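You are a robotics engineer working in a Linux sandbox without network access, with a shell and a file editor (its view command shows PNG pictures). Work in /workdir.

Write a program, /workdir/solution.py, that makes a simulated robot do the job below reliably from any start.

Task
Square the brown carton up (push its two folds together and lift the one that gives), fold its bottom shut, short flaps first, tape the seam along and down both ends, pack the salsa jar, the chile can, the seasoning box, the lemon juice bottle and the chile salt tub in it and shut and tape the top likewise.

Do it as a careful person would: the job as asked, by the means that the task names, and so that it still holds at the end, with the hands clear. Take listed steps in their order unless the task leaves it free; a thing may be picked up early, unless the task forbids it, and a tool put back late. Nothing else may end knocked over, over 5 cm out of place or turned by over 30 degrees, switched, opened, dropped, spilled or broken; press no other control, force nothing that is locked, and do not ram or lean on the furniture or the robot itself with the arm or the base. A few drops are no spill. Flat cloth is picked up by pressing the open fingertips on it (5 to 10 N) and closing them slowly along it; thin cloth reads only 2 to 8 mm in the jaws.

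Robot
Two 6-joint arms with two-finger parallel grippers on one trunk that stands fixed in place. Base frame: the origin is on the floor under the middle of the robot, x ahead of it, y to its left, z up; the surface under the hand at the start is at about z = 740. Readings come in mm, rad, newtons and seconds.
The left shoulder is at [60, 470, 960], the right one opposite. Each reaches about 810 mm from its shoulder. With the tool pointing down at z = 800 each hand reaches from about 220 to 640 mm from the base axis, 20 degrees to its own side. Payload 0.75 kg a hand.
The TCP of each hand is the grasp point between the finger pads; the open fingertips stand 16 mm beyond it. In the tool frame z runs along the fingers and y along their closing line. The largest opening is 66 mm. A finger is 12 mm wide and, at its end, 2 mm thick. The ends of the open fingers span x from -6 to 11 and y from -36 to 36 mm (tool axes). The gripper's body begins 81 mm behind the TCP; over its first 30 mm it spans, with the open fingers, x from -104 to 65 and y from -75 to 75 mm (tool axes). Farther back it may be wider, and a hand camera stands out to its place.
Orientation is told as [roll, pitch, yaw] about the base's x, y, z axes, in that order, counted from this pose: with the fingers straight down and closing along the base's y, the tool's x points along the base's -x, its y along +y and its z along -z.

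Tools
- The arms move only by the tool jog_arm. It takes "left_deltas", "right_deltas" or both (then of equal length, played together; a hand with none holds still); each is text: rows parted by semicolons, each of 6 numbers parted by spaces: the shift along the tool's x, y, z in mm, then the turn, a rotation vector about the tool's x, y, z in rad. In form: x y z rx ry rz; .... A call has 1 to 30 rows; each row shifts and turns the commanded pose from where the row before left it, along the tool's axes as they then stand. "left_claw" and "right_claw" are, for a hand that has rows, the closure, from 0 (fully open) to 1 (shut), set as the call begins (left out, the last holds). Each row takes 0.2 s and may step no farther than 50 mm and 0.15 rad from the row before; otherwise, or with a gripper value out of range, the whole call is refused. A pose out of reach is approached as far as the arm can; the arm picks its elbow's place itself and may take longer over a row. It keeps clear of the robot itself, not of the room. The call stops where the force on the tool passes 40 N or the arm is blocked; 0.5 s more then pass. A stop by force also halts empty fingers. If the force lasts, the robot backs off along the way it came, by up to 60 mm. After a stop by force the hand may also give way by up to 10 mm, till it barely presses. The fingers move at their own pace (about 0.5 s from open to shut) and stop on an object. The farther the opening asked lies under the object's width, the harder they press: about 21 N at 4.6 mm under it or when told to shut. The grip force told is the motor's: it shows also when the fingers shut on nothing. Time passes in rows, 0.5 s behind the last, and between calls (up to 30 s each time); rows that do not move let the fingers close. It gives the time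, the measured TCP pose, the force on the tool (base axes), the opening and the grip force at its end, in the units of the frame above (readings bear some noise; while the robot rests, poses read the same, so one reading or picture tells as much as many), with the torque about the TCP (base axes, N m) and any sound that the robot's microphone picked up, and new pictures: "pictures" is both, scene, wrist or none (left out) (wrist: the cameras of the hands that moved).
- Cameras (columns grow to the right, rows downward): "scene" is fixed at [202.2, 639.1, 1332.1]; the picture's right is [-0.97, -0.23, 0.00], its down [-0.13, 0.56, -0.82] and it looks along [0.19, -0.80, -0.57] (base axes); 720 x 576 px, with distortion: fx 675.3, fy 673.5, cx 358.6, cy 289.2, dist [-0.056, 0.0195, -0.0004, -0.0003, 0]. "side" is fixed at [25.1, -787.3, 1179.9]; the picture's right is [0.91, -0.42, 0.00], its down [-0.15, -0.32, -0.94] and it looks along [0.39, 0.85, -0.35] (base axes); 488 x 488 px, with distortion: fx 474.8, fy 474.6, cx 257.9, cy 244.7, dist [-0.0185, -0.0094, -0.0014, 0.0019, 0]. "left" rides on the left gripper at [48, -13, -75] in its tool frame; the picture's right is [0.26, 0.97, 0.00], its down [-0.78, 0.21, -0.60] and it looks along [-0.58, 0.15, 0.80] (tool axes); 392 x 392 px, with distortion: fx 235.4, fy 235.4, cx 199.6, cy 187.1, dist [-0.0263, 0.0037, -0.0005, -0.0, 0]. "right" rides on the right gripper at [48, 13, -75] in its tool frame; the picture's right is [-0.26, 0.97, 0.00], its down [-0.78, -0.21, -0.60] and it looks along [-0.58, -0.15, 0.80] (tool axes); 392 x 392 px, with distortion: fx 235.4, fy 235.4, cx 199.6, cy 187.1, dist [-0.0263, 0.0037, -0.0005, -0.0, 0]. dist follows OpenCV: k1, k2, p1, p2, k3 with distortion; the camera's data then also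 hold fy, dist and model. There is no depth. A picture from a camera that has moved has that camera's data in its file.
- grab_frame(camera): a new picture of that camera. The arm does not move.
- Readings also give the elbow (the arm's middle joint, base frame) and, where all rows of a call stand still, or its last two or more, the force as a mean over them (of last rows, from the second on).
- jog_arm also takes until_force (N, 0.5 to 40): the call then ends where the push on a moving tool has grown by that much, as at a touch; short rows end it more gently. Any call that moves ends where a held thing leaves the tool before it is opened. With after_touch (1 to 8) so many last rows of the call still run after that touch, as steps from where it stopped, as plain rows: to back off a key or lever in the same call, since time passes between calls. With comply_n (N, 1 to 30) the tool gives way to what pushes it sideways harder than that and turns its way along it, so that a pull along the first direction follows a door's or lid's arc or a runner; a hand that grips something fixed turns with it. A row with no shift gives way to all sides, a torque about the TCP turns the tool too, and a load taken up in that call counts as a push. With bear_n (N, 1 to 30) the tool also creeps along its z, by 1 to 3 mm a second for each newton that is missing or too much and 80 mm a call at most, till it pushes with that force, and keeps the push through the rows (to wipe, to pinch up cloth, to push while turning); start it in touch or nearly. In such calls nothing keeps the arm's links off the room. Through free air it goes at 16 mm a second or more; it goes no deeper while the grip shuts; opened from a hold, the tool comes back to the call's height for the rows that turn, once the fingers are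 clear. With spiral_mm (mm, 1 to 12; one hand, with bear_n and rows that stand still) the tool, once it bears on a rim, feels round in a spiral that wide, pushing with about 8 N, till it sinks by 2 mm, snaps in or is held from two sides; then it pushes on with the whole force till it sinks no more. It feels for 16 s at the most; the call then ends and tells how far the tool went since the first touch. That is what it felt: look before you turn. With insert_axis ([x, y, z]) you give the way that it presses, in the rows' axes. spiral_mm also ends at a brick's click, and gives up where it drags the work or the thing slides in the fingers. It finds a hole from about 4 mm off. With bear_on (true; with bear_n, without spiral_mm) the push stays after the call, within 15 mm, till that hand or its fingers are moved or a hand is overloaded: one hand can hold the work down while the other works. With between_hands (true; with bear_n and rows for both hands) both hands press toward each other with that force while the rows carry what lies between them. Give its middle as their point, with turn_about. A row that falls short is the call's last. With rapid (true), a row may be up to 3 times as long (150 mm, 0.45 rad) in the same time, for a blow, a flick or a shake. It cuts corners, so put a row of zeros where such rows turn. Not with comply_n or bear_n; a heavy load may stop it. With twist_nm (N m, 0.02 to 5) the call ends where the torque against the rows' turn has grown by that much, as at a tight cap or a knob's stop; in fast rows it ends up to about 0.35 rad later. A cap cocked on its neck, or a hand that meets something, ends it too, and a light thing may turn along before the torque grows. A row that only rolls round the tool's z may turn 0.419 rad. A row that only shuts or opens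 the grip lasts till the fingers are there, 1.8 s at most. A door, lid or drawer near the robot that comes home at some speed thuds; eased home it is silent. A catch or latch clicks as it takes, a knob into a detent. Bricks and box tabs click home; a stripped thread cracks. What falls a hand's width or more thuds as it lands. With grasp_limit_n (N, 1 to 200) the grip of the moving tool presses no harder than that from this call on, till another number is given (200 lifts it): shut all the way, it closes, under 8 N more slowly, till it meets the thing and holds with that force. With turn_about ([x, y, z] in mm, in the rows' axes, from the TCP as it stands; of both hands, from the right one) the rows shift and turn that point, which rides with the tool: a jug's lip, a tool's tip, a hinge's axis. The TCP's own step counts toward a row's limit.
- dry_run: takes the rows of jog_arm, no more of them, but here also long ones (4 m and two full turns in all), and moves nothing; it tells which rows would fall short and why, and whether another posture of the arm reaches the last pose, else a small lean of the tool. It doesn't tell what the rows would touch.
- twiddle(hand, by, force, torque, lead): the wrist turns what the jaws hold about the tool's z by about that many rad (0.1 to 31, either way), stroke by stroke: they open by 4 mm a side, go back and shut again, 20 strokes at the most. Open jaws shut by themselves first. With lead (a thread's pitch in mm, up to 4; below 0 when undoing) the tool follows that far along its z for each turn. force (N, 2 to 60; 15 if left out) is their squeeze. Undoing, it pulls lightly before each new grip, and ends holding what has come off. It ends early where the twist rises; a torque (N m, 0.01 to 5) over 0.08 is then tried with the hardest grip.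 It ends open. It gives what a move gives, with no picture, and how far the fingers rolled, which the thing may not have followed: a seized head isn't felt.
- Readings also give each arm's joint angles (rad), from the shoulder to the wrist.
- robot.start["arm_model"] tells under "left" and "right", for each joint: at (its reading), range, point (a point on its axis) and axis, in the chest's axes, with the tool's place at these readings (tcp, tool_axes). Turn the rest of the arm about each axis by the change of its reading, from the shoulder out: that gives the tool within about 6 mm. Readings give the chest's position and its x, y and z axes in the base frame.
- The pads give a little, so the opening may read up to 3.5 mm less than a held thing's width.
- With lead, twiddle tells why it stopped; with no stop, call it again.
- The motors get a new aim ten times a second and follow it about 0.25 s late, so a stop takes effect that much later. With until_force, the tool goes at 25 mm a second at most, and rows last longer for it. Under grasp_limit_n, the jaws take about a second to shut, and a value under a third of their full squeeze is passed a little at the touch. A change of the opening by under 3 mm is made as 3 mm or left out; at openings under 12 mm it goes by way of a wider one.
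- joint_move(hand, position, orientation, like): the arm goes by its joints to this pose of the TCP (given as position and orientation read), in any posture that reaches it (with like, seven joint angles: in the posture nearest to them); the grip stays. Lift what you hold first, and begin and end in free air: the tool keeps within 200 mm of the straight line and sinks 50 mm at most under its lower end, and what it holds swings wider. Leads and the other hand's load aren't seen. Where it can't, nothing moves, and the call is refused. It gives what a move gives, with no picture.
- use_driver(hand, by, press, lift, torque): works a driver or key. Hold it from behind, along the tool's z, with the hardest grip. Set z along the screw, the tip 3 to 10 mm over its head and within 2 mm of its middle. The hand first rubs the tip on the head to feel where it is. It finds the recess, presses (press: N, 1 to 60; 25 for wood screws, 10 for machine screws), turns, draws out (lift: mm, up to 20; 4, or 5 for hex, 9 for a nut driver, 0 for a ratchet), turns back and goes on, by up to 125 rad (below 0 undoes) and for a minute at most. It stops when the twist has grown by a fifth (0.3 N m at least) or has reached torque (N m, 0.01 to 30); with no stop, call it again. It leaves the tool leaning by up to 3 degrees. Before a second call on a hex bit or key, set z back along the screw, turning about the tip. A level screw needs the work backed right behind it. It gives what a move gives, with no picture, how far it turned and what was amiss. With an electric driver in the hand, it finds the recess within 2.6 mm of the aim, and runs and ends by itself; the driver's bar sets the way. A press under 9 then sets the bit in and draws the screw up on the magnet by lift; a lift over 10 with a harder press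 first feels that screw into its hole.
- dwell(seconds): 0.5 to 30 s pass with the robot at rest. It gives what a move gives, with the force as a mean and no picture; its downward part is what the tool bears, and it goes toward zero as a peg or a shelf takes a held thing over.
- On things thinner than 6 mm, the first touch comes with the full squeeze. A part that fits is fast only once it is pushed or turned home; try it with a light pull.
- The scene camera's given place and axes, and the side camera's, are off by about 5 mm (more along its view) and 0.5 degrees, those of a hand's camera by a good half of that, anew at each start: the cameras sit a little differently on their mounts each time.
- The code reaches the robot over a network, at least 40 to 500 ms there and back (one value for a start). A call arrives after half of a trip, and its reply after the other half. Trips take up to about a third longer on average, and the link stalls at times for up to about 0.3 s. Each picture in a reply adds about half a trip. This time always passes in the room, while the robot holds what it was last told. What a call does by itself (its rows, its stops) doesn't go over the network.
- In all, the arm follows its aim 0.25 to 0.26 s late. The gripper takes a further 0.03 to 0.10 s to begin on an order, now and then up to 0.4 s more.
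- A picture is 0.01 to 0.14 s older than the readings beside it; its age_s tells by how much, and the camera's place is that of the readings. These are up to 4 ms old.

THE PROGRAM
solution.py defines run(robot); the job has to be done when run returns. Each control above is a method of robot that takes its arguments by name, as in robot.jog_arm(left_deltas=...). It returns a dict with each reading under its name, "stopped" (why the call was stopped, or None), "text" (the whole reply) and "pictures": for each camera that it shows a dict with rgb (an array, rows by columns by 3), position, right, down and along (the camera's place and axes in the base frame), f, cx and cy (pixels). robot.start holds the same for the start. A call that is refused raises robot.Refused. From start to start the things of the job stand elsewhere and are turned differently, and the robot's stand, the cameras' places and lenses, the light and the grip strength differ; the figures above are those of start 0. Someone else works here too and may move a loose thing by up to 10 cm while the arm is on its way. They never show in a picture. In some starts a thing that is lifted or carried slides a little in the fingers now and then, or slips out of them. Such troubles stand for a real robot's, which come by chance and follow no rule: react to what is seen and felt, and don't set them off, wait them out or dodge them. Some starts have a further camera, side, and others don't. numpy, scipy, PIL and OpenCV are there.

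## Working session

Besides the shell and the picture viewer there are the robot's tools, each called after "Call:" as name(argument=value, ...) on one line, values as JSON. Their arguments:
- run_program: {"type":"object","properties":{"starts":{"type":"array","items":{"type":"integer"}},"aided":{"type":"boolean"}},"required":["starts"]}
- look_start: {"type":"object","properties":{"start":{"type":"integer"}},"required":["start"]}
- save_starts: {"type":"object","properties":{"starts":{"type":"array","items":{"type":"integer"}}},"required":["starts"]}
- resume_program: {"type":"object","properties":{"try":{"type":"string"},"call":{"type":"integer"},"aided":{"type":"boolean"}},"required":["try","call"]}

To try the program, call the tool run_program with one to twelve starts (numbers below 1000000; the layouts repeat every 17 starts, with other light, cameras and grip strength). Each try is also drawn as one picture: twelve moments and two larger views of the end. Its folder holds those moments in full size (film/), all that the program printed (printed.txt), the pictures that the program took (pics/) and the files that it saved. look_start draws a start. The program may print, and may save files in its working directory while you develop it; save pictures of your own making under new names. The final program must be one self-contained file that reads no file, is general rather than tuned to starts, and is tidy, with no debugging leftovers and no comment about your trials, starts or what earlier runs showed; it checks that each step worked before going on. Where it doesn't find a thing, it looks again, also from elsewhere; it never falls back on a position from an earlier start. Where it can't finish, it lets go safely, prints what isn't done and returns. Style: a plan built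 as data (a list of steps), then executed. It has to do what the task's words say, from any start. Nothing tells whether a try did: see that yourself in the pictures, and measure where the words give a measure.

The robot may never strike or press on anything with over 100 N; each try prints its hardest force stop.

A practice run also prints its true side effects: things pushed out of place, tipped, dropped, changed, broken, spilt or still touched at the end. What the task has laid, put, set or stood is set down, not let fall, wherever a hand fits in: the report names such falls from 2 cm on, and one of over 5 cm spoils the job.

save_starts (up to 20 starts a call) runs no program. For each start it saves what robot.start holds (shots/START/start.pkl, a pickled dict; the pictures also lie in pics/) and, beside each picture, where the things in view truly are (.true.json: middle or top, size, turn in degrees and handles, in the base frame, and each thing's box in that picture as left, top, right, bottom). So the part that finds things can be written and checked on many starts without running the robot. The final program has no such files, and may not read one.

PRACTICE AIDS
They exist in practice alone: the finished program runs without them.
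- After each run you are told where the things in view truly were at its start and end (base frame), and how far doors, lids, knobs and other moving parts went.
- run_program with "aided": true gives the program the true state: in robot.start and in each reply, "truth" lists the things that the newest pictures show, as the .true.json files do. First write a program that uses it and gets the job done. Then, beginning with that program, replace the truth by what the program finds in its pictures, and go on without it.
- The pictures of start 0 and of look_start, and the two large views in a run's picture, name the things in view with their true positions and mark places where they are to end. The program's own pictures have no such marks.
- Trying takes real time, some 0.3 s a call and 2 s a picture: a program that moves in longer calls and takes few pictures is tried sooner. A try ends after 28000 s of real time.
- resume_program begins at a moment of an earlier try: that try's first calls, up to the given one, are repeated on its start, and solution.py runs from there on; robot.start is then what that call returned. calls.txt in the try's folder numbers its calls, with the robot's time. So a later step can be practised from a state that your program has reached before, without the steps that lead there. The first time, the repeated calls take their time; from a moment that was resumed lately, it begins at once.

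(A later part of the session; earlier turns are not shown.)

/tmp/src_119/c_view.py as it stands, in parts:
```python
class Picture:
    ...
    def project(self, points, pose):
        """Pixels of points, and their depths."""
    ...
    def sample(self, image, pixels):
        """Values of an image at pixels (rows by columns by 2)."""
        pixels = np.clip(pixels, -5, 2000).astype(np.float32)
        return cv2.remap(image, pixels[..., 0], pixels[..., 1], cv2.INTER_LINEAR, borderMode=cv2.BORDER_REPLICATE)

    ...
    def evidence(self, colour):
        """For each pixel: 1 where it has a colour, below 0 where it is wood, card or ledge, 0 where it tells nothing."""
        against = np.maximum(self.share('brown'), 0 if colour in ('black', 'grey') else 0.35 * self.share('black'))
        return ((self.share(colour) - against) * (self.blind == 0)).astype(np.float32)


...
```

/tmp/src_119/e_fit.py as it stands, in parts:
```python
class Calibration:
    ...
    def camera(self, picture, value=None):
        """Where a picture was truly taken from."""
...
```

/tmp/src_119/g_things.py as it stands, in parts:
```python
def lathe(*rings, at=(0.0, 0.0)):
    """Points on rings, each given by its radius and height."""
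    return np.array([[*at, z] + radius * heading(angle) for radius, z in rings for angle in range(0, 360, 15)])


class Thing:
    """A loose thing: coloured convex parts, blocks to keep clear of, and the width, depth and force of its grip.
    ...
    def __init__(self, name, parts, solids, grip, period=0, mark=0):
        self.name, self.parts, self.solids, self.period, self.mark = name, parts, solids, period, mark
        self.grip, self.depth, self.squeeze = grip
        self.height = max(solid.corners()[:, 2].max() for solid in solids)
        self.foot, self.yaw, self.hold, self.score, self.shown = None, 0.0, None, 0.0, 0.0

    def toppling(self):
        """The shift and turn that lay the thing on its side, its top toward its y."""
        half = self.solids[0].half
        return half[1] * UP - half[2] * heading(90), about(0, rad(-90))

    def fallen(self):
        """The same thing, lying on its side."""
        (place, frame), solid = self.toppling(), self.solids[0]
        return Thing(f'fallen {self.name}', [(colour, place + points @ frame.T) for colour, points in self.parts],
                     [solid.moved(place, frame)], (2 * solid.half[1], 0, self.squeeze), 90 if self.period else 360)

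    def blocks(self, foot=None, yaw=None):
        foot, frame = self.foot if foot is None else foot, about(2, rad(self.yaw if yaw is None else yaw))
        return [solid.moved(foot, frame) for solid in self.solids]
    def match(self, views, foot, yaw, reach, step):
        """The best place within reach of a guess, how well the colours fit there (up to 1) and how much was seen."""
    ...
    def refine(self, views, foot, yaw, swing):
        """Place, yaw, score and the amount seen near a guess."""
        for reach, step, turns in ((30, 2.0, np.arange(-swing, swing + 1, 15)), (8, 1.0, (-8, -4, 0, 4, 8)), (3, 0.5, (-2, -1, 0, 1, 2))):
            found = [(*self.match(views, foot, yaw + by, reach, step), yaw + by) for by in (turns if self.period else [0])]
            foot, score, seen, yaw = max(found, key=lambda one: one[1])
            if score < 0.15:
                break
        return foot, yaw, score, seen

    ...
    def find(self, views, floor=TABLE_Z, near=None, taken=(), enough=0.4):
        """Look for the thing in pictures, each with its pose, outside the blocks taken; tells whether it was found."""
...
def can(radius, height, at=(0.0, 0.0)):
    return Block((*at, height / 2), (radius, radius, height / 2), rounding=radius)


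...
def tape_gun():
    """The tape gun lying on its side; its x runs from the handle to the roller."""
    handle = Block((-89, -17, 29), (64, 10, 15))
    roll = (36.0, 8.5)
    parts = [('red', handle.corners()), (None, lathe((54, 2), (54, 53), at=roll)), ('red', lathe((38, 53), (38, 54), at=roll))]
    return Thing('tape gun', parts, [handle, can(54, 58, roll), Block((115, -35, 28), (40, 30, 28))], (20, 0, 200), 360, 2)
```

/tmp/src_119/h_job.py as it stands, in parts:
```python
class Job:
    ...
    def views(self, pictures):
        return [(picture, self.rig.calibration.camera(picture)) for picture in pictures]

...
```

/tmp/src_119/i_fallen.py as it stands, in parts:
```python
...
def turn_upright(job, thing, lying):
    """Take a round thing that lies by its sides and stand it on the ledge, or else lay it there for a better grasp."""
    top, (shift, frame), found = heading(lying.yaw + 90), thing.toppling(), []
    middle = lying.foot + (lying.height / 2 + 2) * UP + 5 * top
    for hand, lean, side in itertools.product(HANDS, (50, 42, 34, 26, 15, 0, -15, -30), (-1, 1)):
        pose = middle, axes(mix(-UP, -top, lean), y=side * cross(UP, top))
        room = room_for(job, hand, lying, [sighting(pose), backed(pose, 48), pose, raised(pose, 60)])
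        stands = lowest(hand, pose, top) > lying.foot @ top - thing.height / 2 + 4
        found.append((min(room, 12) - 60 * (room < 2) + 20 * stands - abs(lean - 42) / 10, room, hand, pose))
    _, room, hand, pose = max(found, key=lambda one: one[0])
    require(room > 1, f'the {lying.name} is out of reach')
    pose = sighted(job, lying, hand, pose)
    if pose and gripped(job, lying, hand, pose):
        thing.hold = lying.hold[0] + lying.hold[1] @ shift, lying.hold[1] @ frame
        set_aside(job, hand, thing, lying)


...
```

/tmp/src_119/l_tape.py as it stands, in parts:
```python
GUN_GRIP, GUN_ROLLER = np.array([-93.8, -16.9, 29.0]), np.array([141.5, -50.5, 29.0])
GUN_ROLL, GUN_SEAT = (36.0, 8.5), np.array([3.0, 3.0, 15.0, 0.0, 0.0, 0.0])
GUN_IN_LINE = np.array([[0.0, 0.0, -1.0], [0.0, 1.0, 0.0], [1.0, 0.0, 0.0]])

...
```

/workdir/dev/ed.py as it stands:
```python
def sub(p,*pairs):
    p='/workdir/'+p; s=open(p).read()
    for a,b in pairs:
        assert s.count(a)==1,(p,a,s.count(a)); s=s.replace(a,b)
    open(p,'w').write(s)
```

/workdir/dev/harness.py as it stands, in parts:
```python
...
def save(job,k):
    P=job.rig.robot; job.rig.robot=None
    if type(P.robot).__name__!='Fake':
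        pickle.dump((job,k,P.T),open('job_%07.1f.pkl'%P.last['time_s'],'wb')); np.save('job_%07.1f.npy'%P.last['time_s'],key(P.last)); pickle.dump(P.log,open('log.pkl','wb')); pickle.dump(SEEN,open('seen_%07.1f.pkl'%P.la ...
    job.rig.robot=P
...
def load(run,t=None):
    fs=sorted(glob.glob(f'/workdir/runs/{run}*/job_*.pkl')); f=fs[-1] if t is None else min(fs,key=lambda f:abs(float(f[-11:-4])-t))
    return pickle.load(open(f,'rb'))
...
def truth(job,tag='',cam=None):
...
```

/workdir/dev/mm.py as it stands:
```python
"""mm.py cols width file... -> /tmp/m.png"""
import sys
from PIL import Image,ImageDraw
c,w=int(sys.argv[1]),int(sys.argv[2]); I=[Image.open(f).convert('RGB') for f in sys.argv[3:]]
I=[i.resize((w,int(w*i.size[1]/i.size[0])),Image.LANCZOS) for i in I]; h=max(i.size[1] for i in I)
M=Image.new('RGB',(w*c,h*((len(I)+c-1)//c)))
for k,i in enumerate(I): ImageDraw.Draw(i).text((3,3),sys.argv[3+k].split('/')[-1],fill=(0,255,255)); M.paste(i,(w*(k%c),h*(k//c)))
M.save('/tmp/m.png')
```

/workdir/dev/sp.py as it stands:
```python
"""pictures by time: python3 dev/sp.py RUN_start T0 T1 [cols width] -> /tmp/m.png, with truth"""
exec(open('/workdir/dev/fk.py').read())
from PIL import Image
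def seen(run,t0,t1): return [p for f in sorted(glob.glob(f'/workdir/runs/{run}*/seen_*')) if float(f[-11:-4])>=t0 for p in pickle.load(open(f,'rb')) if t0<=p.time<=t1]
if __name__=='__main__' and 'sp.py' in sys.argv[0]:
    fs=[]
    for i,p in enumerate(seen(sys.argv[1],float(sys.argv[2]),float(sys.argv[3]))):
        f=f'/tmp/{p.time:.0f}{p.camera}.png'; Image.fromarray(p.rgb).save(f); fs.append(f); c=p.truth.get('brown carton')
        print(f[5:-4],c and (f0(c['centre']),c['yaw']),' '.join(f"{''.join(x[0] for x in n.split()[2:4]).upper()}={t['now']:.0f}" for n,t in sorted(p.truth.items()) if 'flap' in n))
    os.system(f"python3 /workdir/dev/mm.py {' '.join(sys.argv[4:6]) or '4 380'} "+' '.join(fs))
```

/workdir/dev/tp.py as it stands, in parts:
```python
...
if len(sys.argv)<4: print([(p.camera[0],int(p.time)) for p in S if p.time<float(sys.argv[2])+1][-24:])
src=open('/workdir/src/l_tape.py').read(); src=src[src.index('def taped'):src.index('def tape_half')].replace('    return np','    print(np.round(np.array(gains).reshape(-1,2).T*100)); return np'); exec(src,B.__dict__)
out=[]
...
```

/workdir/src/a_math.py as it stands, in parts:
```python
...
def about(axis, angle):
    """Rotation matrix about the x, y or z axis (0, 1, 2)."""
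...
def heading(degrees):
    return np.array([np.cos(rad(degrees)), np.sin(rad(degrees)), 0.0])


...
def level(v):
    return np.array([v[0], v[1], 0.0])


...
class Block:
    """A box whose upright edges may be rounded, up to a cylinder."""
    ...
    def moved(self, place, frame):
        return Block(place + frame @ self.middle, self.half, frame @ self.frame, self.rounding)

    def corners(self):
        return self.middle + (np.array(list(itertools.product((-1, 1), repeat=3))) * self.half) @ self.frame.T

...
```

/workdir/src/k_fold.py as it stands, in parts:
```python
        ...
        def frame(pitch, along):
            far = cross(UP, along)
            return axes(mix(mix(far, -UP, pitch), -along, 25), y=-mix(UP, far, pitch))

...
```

View /tmp/m.png

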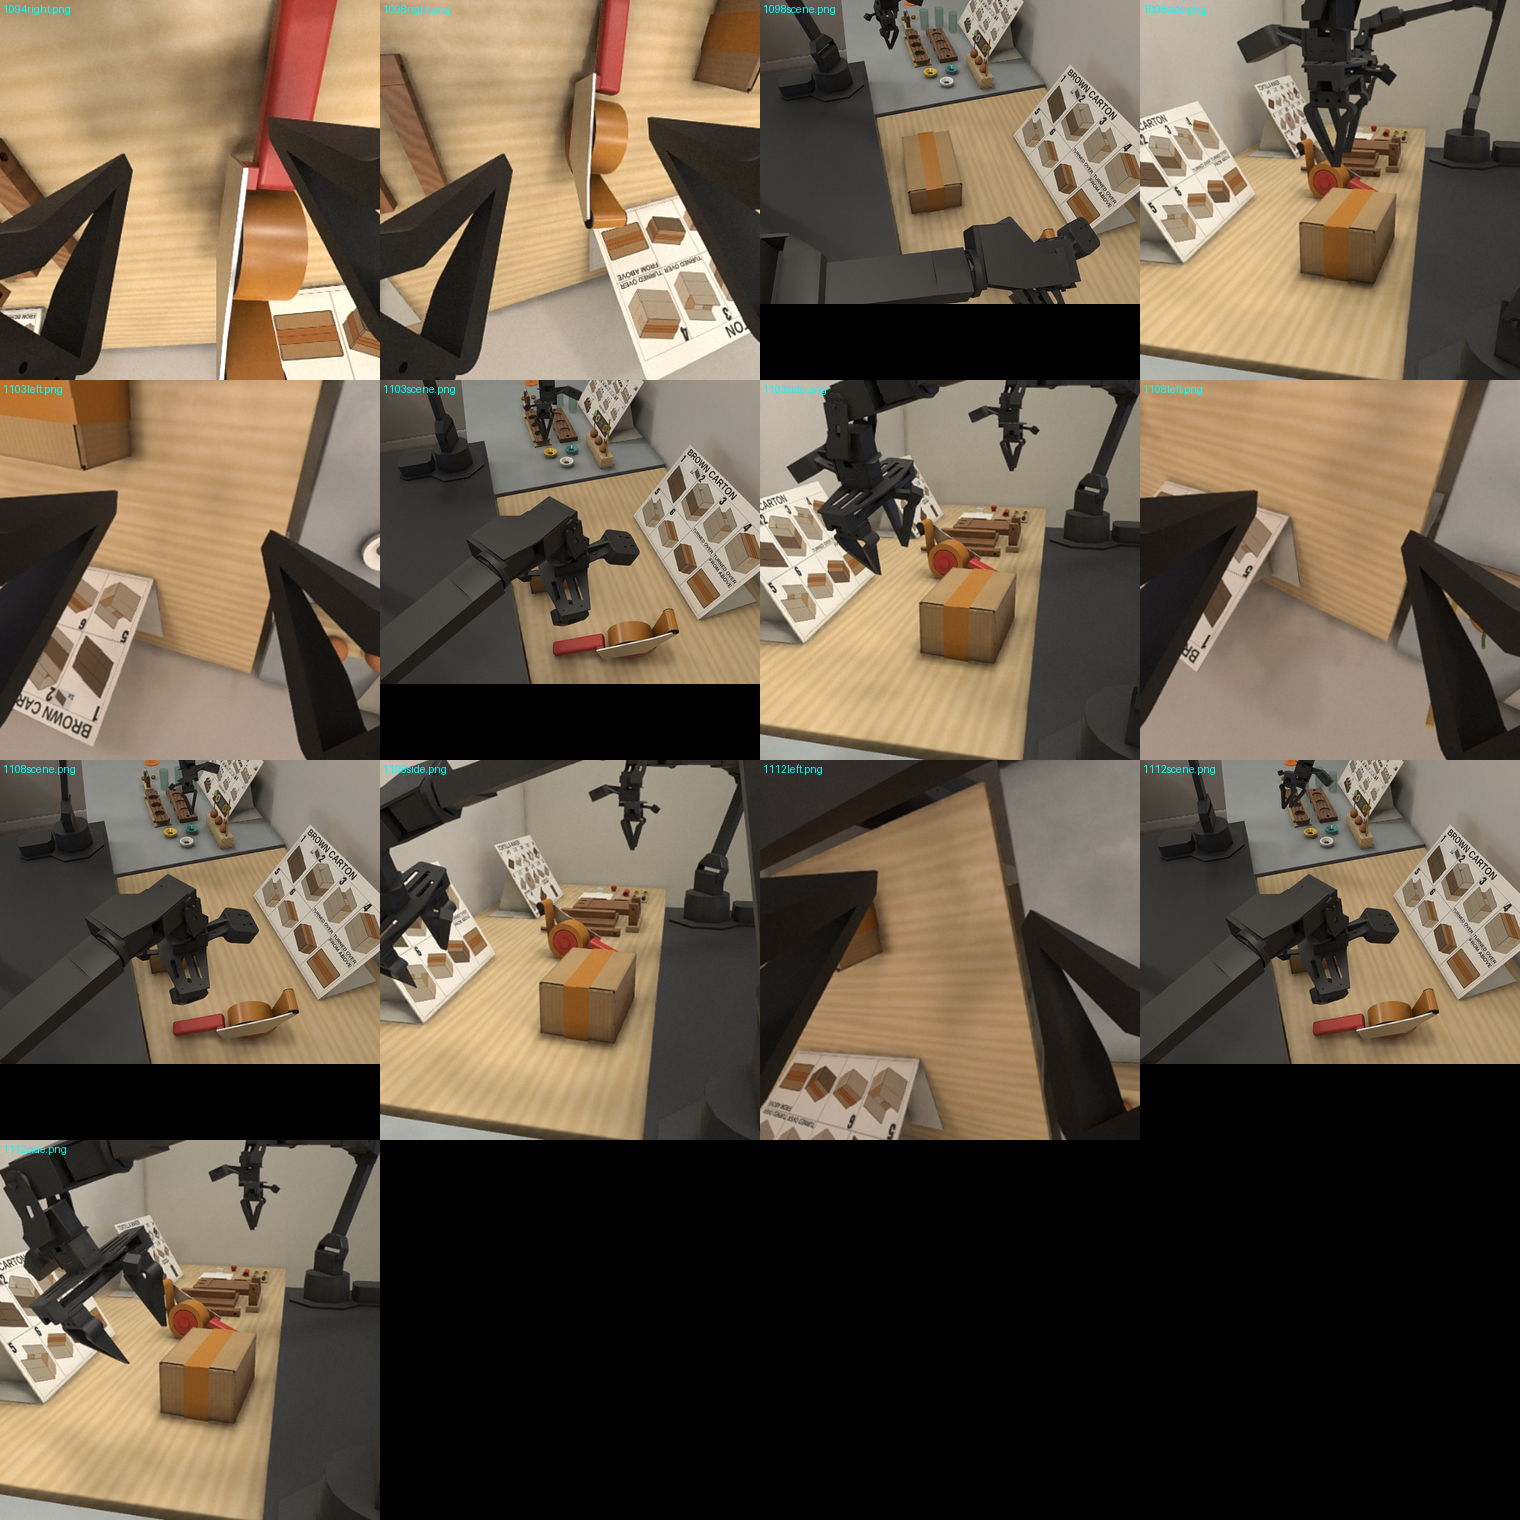

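```bash
cd /workdir && cat src/c_view.py | sed -n 1,97p; sed -n 1,160p src/a_math.py | grep -n "^def \|^class \|^[A-Z_, ]* = " ; sed -n 1,30p src/b_kin.py; python3 -c "
import pickle;s=pickle.load(open('shots/14/start.pkl','rb'));print([j['range'] for j in s['arm_model']['right']['joints']] if 'joints' in s['arm_model']['right'] else s['arm_model']['right'])"
```

```text
class Picture:
    """One picture with its camera's lens and its place as told."""

    def __init__(self, camera, data, joints, cast):
        self.camera, self.joints, self.cast = camera, joints, cast
        self.rgb = np.ascontiguousarray(data['rgb'])
        u, _, vt = np.linalg.svd(np.column_stack([data['right'], data['down'], data['along']]))
        self.told = (np.array(data['position'], float), u @ vt)
        self.focal = np.array([data['f'], data.get('fy', data['f'])], float)
        self.middle = np.array([data['cx'], data['cy']], float)
        self.lens = np.array(data.get('dist', np.zeros(5)), float)
        self.size = np.array(self.rgb.shape[1::-1])
        logs = np.log(cv2.GaussianBlur(self.rgb.astype(np.float32), (0, 0), 0.8) + 10)
        r, g, b = logs[..., 0], logs[..., 1], logs[..., 2]
        self.tones = np.dstack([(r + g + b) / 3, r - g, g - b])
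        self.blind = np.zeros(self.rgb.shape[:2], np.uint8)

    def project(self, points, pose):
        """Pixels of points, and their depths."""
        local = (points - pose[0]) @ pose[1]
        depth = local[..., 2]
        x, y = local[..., 0] / np.maximum(depth, 1), local[..., 1] / np.maximum(depth, 1)
        k1, k2, p1, p2, k3 = self.lens
        rr = np.minimum(x * x + y * y, 2.5)
        gain = 1 + rr * (k1 + rr * (k2 + rr * k3))
        bent = np.stack([x * gain + 2 * p1 * x * y + p2 * (rr + 2 * x * x),
                         y * gain + p1 * (rr + 2 * y * y) + 2 * p2 * x * y], -1)
        return bent * self.focal + self.middle, depth

    def rays(self, pixels, pose):
        matrix = np.array([[self.focal[0], 0, self.middle[0]], [0, self.focal[1], self.middle[1]], [0, 0, 1]])
        flat = cv2.undistortPoints(np.asarray(pixels, float).reshape(-1, 1, 2), matrix, self.lens).reshape(-1, 2)
        rays = np.c_[flat, np.ones(len(flat))] @ pose[1].T
        return rays / np.linalg.norm(rays, axis=1, keepdims=True)

    def sample(self, image, pixels):
        """Values of an image at pixels (rows by columns by 2)."""
        pixels = np.clip(pixels, -5, 2000).astype(np.float32)
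        return cv2.remap(image, pixels[..., 0], pixels[..., 1], cv2.INTER_LINEAR, borderMode=cv2.BORDER_REPLICATE)

    def shows(self, pixels, depth, border=3):
        """Which pixels lie in the picture and not behind the fingers."""
        inside = (depth > 60) & ((pixels >= border) & (pixels < self.size - border)).all(-1)
        at = np.clip(pixels, 0, self.size - 1).astype(int)
        return inside & (self.blind[at[..., 1], at[..., 0]] == 0)

    def hide(self, points, pose, margin):
        """Mark what a convex body with these corners covers."""
        pixels, depth = self.project(points, pose)
        pixels = pixels[depth > 8]
        if len(pixels) > 2:
            hull = cv2.convexHull(np.clip(pixels, -3000, 3000).astype(np.int32))
            cv2.fillConvexPoly(self.blind, hull, 1)
            cv2.polylines(self.blind, [hull], True, 1, 2 * margin)

    def edge_maps(self, reach):
        """For eight directions, how much an edge runs that way near each pixel."""
        across, down = (cv2.Sobel(self.tones, -1, *order) * np.float32([0.25, 0.6, 0.25]) for order in ((1, 0), (0, 1)))
        maps = []
        for angle in np.arange(8) * np.pi / 8:
            strength = ((down * np.cos(angle) - across * np.sin(angle)) ** 2).sum(-1).astype(np.float32)
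            maps.append(strength / (strength + 0.1 ** 2))
        disc = cv2.getStructuringElement(cv2.MORPH_ELLIPSE, (2 * reach + 1,) * 2)
        maps = [cv2.blur(cv2.dilate(np.maximum(maps[k] - maps[k - 4], 0), disc), (reach + 1,) * 2) for k in range(8)]
        return np.array(maps)

    def share(self, colour):
        """For each pixel, how surely it has a colour (0 to 1)."""
        red, yellow = self.tones[..., 1] - self.cast[0], self.tones[..., 2] - self.cast[1]
        shares = {'red': lambda: ramp(red - yellow, 0.1, 0.4) * ramp(red, 0.35, 0.6),
                  'orange': lambda: ramp(red, 0.32, 0.45) * ramp(yellow, 0.48, 0.72),
                  'yellow': lambda: ramp(yellow - red, 0.28, 0.52) * ramp(red, -0.15, 0.0),
                  'gold': lambda: np.maximum(shares['yellow'](), ramp(self.tones[..., 0], 5.38, 5.48)),
                  'green': lambda: ramp(red, 0.05, -0.2) * ramp(yellow, 0.15, 0.35),
                  'blue': lambda: ramp(red + yellow, 0.1, -0.25),
                  'black': lambda: ramp(np.abs(red - 0.06) + np.abs(yellow - 0.1), 0.4, 0.22) * ramp(self.tones[..., 0], 4.9, 4.6),
                  'grey': lambda: 0.8 * ramp(np.abs(red - 0.05) + np.abs(yellow - 0.11), 0.27, 0.15),
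                  'brown': lambda: ramp(red + yellow, 0.31, 0.43) * ramp(red + yellow, 1.15, 0.85)
                  * ramp(np.abs(yellow - red - 0.14), 0.38, 0.18)}
        return shares[colour]()

    def evidence(self, colour):
        """For each pixel: 1 where it has a colour, below 0 where it is wood, card or ledge, 0 where it tells nothing."""
        against = np.maximum(self.share('brown'), 0 if colour in ('black', 'grey') else 0.35 * self.share('black'))
        return ((self.share(colour) - against) * (self.blind == 0)).astype(np.float32)


def row_sums(image):
    return np.cumsum(np.pad(image, 1), axis=1, dtype=np.float32)


def sum_within(sums, pixels):
    """The sum of an image, given by its row sums, over the convex hull of some pixels."""
    hull = cv2.convexHull(np.clip(pixels, -400, 1200).astype(np.float32))[:, 0]
    sides = np.roll(hull, -1, axis=0) - hull
    points = (hull[:, None] + sides[:, None] * ((np.arange(12) + 0.5) / 12)[:, None] + [0.5, 1]).astype(np.float32)
    return float(cv2.remap(sums, points[..., 0], points[..., 1], cv2.INTER_LINEAR, borderMode=cv2.BORDER_REPLICATE).mean(1) @ sides[:, 1])
10:UP = np.array([0.0, 0.0, 1.0])
11:AHEAD = np.array([1.0, 0.0, 0.0])
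12:HANDS = ('left', 'right')
13:SIDE = {'left': -1, 'right': 1}
14:OTHER = {'left': 'right', 'right': 'left'}
15:TOOL_AT_REST = np.diag([-1.0, 1.0, -1.0])
18:class Trouble(Exception):
22:def rad(degrees):
26:def unit(v):
31:def norm(v):
35:def cross(a, b):
39:def turn(vector):
44:def turn_of(matrix):
49:def about(axis, angle):
58:def heading(degrees):
62:def mix(a, b, degrees):
67:def wrap(degrees, period=360):
71:def axes(z, x=None, y=None):
80:def line(a, b, step=30.0, swing=0.1, count=None):
87:def shifted(pose, change):
92:def raised(pose, by):
96:def backed(pose, by):
101:def tip_at(point, frame, side=0.0):
106:def level(v):
110:def bearing(v):
114:def ramp(values, zero, one):
118:def require(condition, trouble):
123:class Block:
148:def least_distance(points, blocks, least=100.0):
159:TABLE_Z, LEDGE_Z = 740.0, 833.0
160:LEDGE = Block((-135, 0, 808), (300, 600, 25))
class Linkage:
    """Geometry of one arm: waist, shoulder, elbow, forearm roll, wrist pitch and wrist roll."""
    UPPER = np.array([59.55, 0.0, 300.0])
    FORE = 300.0
    HAND = 199.8
    FLANGE = np.array([[0.0, 0.0, 1.0], [0.0, 1.0, 0.0], [-1.0, 0.0, 0.0]])
    JOINTS = [0, 1, 3, 4, 5, 6]

    def __init__(self, hand, start):
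        model = start['arm_model'][hand]
        self.side = SIDE[hand]
        self.shoulder = np.array(model['point'][1]) + np.round(start['chest position'])
        self.limits = np.array(model['range'])[self.JOINTS]

    def links(self, q):
        """Elbow, wrist, TCP and tool axes."""
        upper = about(2, self.side * q[0]) @ about(1, q[1])
        elbow = self.shoulder + upper @ self.UPPER
        fore = upper @ about(1, q[2] - np.pi / 2)
        wrist = elbow + fore[:, 0] * self.FORE
        tool = fore @ about(0, self.side * q[3]) @ about(1, q[4]) @ about(0, self.side * q[5]) @ self.FLANGE
        return elbow, wrist, wrist + tool[:, 2] * self.HAND, tool

    def pose(self, q):
        return self.links(q)[2:]

    def postures(self, pose):
        """The joint angles that give a pose, whatever the limits: none, or one for each way of the wrist."""
        w = pose[0] - self.HAND * pose[1][:, 2] - self.shoulder
        span, upper = norm(w), norm(self.UPPER)
{'at': [0.93742, 0.43616, 0.0, 1.05156, 0.00279, 1.67098, 0.93131], 'range': [[-3.05433, 3.05433], [-1.81514, 1.22173], [0.0, 0.0], [0.03491, 3.10669], [-3.05433, 3.05433], [-1.8326, 2.19911], [-3.05433, 3.05433]], 'point': [[60.0, -470.0, -48.1], [60.0, -470.0, 0.0], [60.0, -470.0, 0.0], [167.0, -324.3, 246.8], [284.9, -163.7, 263.3], [343.9, -83.4, 271.6], [342.6, -84.6, 166.9]], 'axis': [[0.0, 0.0, 1.0], [-0.806, 0.5919, 0.0], [0.0, 0.0, 0.0], [-0.806, 0.5919, 0.0], [0.5899, 0.8032, 0.0829], [-0.8061, 0.5917, 0.0028], [-0.0124, -0.0122, -0.9999]], 'slides': [False, False, False, False, False, False, False], 'tcp': [341.5, -85.8, 71.9], 'tool_axes': [[-0.9999, -0.0054, 0.0116], [-0.0056, 0.9999, -0.0121], [-0.0116, -0.0122, -0.9999]]}
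```

```bash
cd /workdir; cat > /tmp/t1.py <<'E'
exec(open('/workdir/dev/sp.py').read().split("if __name__")[0])
ps=seen('121_start14',1078,1341); print(len(ps))
for p in ps[:40]:
    g=p.truth.get('red tape gun')
    if g: print(f'{p.time:.0f}',p.camera,g.get('box'),end='; ')
print(); print(ps[0].truth.get('red tape gun'))
job,k,T=load('121_start14'); print(job.gun_home)
for n,t in T.items():
    if t.get('centre') and t['centre'][1]<-400: print(n,t['centre'],t.get('size'))
E
timeout 100 python3 /tmp/t1.py; python3 - <<'E'
from PIL import Image
a=Image.open('/tmp/1103scene.png').crop((340,390,660,560)).resize((960,510),Image.LANCZOS); b=Image.open('/tmp/1108side.png').crop((170,160,330,270)).resize((742,510),Image.LANCZOS)
m=Image.new('RGB',(1702,510)); m.paste(a,(0,0)); m.paste(b,(960,0)); m.save('/tmp/m.png')
E
```

```text
133
1094 right None; 1098 right None; 1098 scene None; 1098 side None; 1103 left None; 1103 scene None; 1103 side None; 1108 left None; 1108 scene None; 1108 side None; 1112 left None; 1112 scene None; 1112 side None; 1116 left None; 1116 scene None; 1116 side None; 1122 right None; 1122 scene None; 1122 side None; 1128 right None; 1128 scene None; 1128 side None; 1132 right None; 1132 scene None; 1132 side None; 1137 right None; 1137 scene None; 1137 side None; 1143 left None; 1143 scene None; 1143 side None; 1150 scene None; 1150 side None; 1153 left None; 1153 right None; 1160 right None; 1160 scene None; 1160 side None; 1167 left None; 1167 scene None; 
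{'name': 'red tape gun', 'centre': [396.0, -317.0, 789.0], 'size': [307.0, 125.0, 58.0], 'yaw': -15.0, 'tilt': 90, 'foot_top_z': [676.0, 903.0], 'handles': [[305.0, -294.0, 772.0]]}
(array([ 407.9, -329.7,  740. ]), np.float64(6.0))
tall press post [280.0, -631.0, 790.0] [20.0, 30.0, 90.0]
press lever [449.0, -563.0, 751.0] [30.0, 22.0, 267.0]
pressing plate [446.0, -707.0, 762.0] [160.0, 205.0, 45.0]
short press post [280.0, -679.0, 778.0] [20.0, 30.0, 66.0]
post holder [280.0, -703.0, 750.0] [190.0, 44.0, 21.0]
```

View /tmp/m.png

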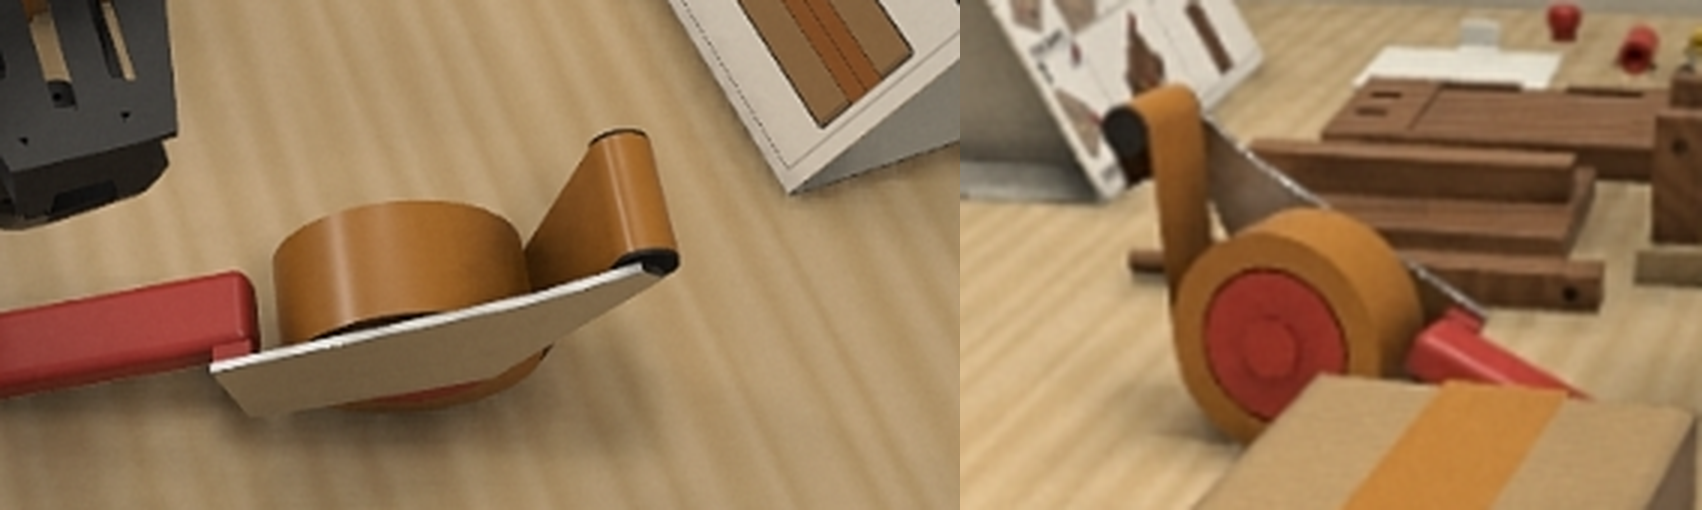

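```bash
cd /workdir && grep -n "toppling\|GUN_ROLL\b\|GUN_GRIP\|GUN_ROLLER" src/*.py | cut -c1-110 && cat > /tmp/e.py <<'E'
exec(open('/workdir/dev/ed.py').read())
sub('src/g_things.py',
('''def lathe(*rings''','''GUN_GRIP, GUN_ROLLER, GUN_ROLL = np.array([-93.8, -16.9, 29.0]), np.array([141.5, -50.5, 29.0]), (36.0, 8.5)


def lathe(*rings'''),
('''        self.foot, self.yaw, self.hold, self.score, self.shown = None, 0.0, None, 0.0, 0.0

    def toppling(self):
        """The shift and turn that lay the thing on its side, its top toward its y."""
        half = self.solids[0].half
        return half[1] * UP - half[2] * heading(90), about(0, rad(-90))

    def fallen(self):
        """The same thing, lying on its side."""
        (place, frame), solid = self.toppling(), self.solids[0]
        return Thing(f'fallen {self.name}', [(colour, place + points @ frame.T) for colour, points in self.parts],
                     [solid.moved(place, frame)], (2 * solid.half[1], 0, self.squeeze), 90 if self.period else 360)
''','''        self.foot, self.yaw, self.hold, self.score, self.shown = None, 0.0, None, 0.0, 0.0
        self.upset = np.zeros(3), np.eye(3)

    def tipped(self, place, frame, width, period):
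        """The same thing, when a fall has shifted and turned it so; it is then gripped at another width."""
        shape = Thing(f'fallen {self.name}', [(colour, place + points @ frame.T) for colour, points in self.parts],
                      [solid.moved(place, frame) for solid in self.solids], (width, 0, self.squeeze), period)
        shape.upset = place, frame
        return shape

    def fallen(self):
        """The same thing, lying on its side with its top toward its y."""
        half = self.solids[0].half
        return self.tipped(half[1] * UP - half[2] * heading(90), about(0, rad(-90)), 2 * half[1], 90 if self.period else 360)
'''),
('''        for reach, step, turns in ((30, 2.0, np.arange(-swing, swing + 1, 15)), (8, 1.0, (-8, -4, 0, 4, 8)), (3, 0.5, (-2, -1, 0, 1, 2))):
            found = [(*self.match(views, foot, yaw + by, reach, step), yaw + by) for by in (turns if self.period else [0])]
''','''        mark = level(self.parts[self.mark][1].mean(0))
        for reach, step, turns in ((30, 2.0, np.arange(-swing, swing + 1, 15)), (8, 1.0, (-8, -4, 0, 4, 8)), (3, 0.5, (-2, -1, 0, 1, 2))):
            found = [(*self.match(views, foot + (about(2, rad(yaw)) - about(2, rad(yaw + by))) @ mark, yaw + by, reach, step), yaw + by)
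                     for by in (turns if self.period else [0])]
'''),
('''    roll = (36.0, 8.5)
    parts = [('red', handle.corners()), (None, lathe((54, 2), (54, 53), at=roll)), ('red', lathe((38, 53), (38, 54), at=roll))]
    return Thing('tape gun', parts, [handle, can(54, 58, roll), Block((115, -35, 28), (40, 30, 28))], (20, 0, 200), 360, 2)
''','''    parts = [('red', handle.corners()), (None, lathe((54, 2), (54, 53), at=GUN_ROLL)), ('red', lathe((38, 53), (38, 54), at=GUN_ROLL))]
    return Thing('tape gun', parts, [handle, can(54, 58, GUN_ROLL), Block((115, -35, 28), (40, 30, 28))], (20, 0, 200), 360, 2)


def fallen_guns():
    """The other ways in which the tape gun can come to rest: on either edge, and on its hub."""
    gun = tape_gun()
    plate = np.array([(-40, -28, 0), (150, -58, 0), (150, -44, 0), (50, 28, 0), (-40, 4, 0)])
    gun.parts[1:2] = [('orange', gun.parts[1][1]), ('orange', lathe((12, 5), (12, 53), at=GUN_ROLLER[:2])), (None, plate)]
    return [gun.tipped(np.array(place), about(1, rad(-slope)) @ about(0, rad(roll)), width, 360)
            for place, slope, roll, width in (((0, -29, 49), 21, -90, 28), ((0, 29, 45), 7, 90, 28), ((0, 0, 56), 0, 180, 20))]
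'''))
sub('src/l_tape.py',
('''GUN_GRIP, GUN_ROLLER = np.array([-93.8, -16.9, 29.0]), np.array([141.5, -50.5, 29.0])
GUN_ROLL, GUN_SEAT = (36.0, 8.5), np.array([3.0, 3.0, 15.0, 0.0, 0.0, 0.0])
''','''GUN_SEAT = np.array([3.0, 3.0, 15.0, 0.0, 0.0, 0.0])
'''))
sub('src/i_fallen.py',("thing.toppling(), []","lying.upset, []"))
E
python3 /tmp/e.py; cat > /tmp/t2.py <<'E'
exec(open('/workdir/dev/sp.py').read().split("if __name__")[0])
ps=seen('121_start14',1078,1341)
job,k,T=load('121_start14')
for s in fallen_guns(): print(f0(np.vstack([p for _,p in s.parts]).min(0)),f0(np.vstack([p for _,p in s.parts]).max(0)))
def test(pics,tag):
    o=tag
    for s in [tape_gun(),*fallen_guns()]:
        t=time.process_time(); ok=s.find(job.views(pics),TABLE_Z,enough=0.1); o+=f" | {s.score:.2f} {s.score*s.shown**.7:.0f} "+(f"{f0(s.foot[:2])} y{s.yaw:.0f}" if ok else '')+f' {time.process_time()-t:.1f}s'
    print(o)
by={}
for p in ps: by.setdefault(round(p.time/3),[]).append(p)
for k,pp in list(by.items())[:16]: test(pp,f"{pp[0].time:.0f} "+'+'.join(p.camera[:2] for p in pp))
test(ps[:2],'r12'); test([p for p in ps if p.camera=='right'][1:6],'rr')
E
timeout 500 python3 /tmp/t2.py
```

```text
src/g_things.py:18:    def toppling(self):
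src/g_things.py:25:        (place, frame), solid = self.toppling(), self.solids[0]
src/i_fallen.py:10:    top, (shift, frame), found = heading(lying.yaw + 90), thing.toppling(), []
src/l_tape.py:1:GUN_GRIP, GUN_ROLLER = np.array([-93.8, -16.9, 29.0]), np.array([141.5, -50.5, 29.0])
src/l_tape.py:2:GUN_ROLL, GUN_SEAT = (36.0, 8.5), np.array([3.0, 3.0, 15.0, 0.0, 0.0, 0.0])
src/l_tape.py:8:    return gun.foot + frame @ GUN_GRIP + 6 * UP, axes(-UP, x=-frame[:, 0])
src/l_tape.py:14:    return np.array([x, y, 8.0]) - frame @ (GUN_GRIP + [8 - slip, 0, 0]), frame
src/l_tape.py:20:    job.arms['right'].carry([solid.moved(origin, frame) for solid in job.gun.solids], origin 
src/l_tape.py:26:    parts = [('red', Block((-65, -17, 29), (40, 9, 14)).corners()), ('orange', lathe((54, 5),
src/l_tape.py:27:             ('orange', np.vstack([lathe((12, 5), (12, 53), at=GUN_ROLLER[:2]), [(108, -10, 5
src/l_tape.py:28:             ('red', lathe((38, 54), at=GUN_ROLL))]
src/l_tape.py:59:    at = place + frame @ (job.gun.hold[0] + job.gun.hold[1] @ [*GUN_ROLL, 29])
src/l_tape.py:85:    grip, nose, flat = GUN_GRIP + [8 - gun.seat[2], 0, 0], np.array([153.0, 0.0, 4.0]), about
-153,-29,0 126,25,159
-151,-25,-0 159,29,111
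-153,-63,2 154,62,56
1094 ri | 0.46 73 393,-269 y-158 0.4s | 0.42 185 377,-264 y16 0.6s | 0.57 250 342,-271 y14 0.7s | 0.42 55 346,-179 y112 0.7s
1098 ri+sc+si | 0.07 44  0.6s | 0.20 164 395,-316 y-15 1.6s | -0.04 -32  1.2s | -0.18 -143  1.3s
1103 le+sc+si | 0.07 35  0.5s | 0.24 218 397,-315 y-15 1.3s | 0.12 62 328,-172 y90 1.1s | 0.05 21  1.1s
1108 le+sc+si | 0.21 88 338,-257 y-106 0.6s | 0.24 220 397,-315 y-15 1.2s | 0.31 136 336,-160 y87 1.1s | 0.05 22  1.1s
1112 le+sc+si | 0.22 90 338,-256 y-106 0.6s | 0.22 194 397,-315 y-15 1.1s | 0.32 137 336,-160 y87 1.3s | 0.04 18  1.1s
1116 le+sc+si | 0.24 96 337,-258 y-105 0.6s | 0.25 227 397,-315 y-15 1.1s | 0.39 58 325,-476 y-166 1.2s | 0.34 94 407,-498 y-41 1.2s
1122 ri+sc+si | 0.05 44  0.8s | 0.33 364 396,-315 y-15 2.2s | 0.39 54 459,-518 y-47 1.8s | -0.03 -23  1.8s
1128 ri+sc+si | -0.14 -70  0.5s | -0.07 -48  1.0s | 0.66 97 459,-498 y-92 1.1s | 0.05 18  1.1s
1132 ri+sc+si | 0.23 102 370,-323 y136 0.7s | 0.25 172 398,-320 y-18 1.6s | -0.02 -12  1.2s | -0.08 -51  1.3s
1137 ri+sc+si | -0.01 -3  0.4s | 0.08 34  1.5s | 0.28 64 429,-469 y-46 1.3s | 0.04 13  1.4s
1143 le+sc+si | 0.07 52  0.7s | 0.36 383 398,-315 y-15 2.5s | 0.03 15  2.1s | 0.16 91 466,-438 y-80 2.2s
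1150 sc+si | 0.22 88 338,-256 y-106 0.5s | 0.23 202 396,-315 y-15 1.1s | 0.45 117 473,-503 y-39 1.2s | 0.03 11  1.0s
1153 le+ri | 0.60 133 302,-284 y127 0.3s | 0.57 419 396,-315 y-15 0.7s | 0.43 316 401,-326 y-13 0.6s | 0.37 165 384,-370 y-35 0.6s
1160 ri+sc+si | 0.02 15  0.7s | 0.33 378 396,-315 y-15 1.7s | 0.12 138 401,-315 y-15 2.0s | -0.14 -138  1.6s
1167 le+sc+si | 0.11 50 335,-258 y-105 0.6s | 0.24 221 397,-315 y-15 1.2s | 0.13 68 328,-171 y90 1.0s | 0.05 22  1.0s
1171 le+sc+si | 0.22 90 338,-257 y-106 0.6s | 0.24 218 397,-315 y-15 1.2s | 0.30 131 341,-160 y89 1.1s | 0.04 20  1.0s
r12 | 0.39 104 278,-299 y171 1.0s | 0.77 159 229,-307 y-171 1.7s | 0.89 191 222,-286 y-179 1.6s | 0.93 201 221,-268 y177 1.7s
rr | -0.06 -58  1.2s | 0.38 487 398,-316 y-15 2.9s | 0.21 305 400,-319 y-17 2.5s | 0.25 264 414,-305 y1 2.6s
```

```bash
cd /workdir && cat > /tmp/t3.py <<'E'
exec(open('/workdir/dev/sp.py').read().split("if __name__")[0])
ps=seen('121_start14',1078,1341)
job,k,T=load('121_start14')
s=fallen_guns()[0]; foot=np.array([396,-315,740.]); R=about(2,rad(-15))
out=[]
for t,c in ((1098,'right'),(1103,'scene'),(1108,'side'),(1143,'left'),(1153,'right'),(1160,'right')):
    p=[p for p in ps if abs(p.time-t)<1.5 and p.camera==c][0]; pose=job.views([p])[0][1]
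    px=p.project(foot+np.vstack([q for _,q in s.parts])@R.T,pose)[0]; mid=(px.min(0)+px.max(0))/2; h=max(px.max(0)-px.min(0))*.6
    M=np.float32([[150/h,0,150-mid[0]*150/h],[0,150/h,150-mid[1]*150/h]])
    e=np.dstack([p.evidence('red'),p.evidence('orange'),p.evidence('orange')*0-1]); e=np.uint8(np.clip(e*127+127,0,255))
    col=[]
    for im in (p.rgb,e):
        im=cv2.warpAffine(im,M,(300,300))
        for _,q in s.parts:
            u=p.project(foot+q@R.T,pose)[0]; u=u@M[:,:2].T+M[:,2]; cv2.polylines(im,[cv2.convexHull(np.int32(u))],True,(0,0,255),1)
        col.append(im)
    out.append(np.vstack(col))
    u=p.project(foot+(s.upset[0]+s.upset[1]@[36,-45,29])@R.T,pose)[0]; print(t,c,p.sample(p.tones,u[None,None])[0,0]*100,p.cast*100)
Image.fromarray(np.hstack(out)).save('/tmp/m.png')
E
timeout 100 python3 /tmp/t3.py
```

```text
1098 right [505.2  32.7  43. ] [-2.1 -1.8]
1103 scene [477.   34.4  51.8] [-2.5 -1.5]
1108 side [479.9  38.1  71.3] [-3.6 -2.4]
1143 left [454.3  49.1  83.8] [2.9 0.6]
1153 right [517.2  28.6  35.1] [-2.1 -1.8]
1160 right [514.5  28.8  36. ] [-2.1 -1.8]
```

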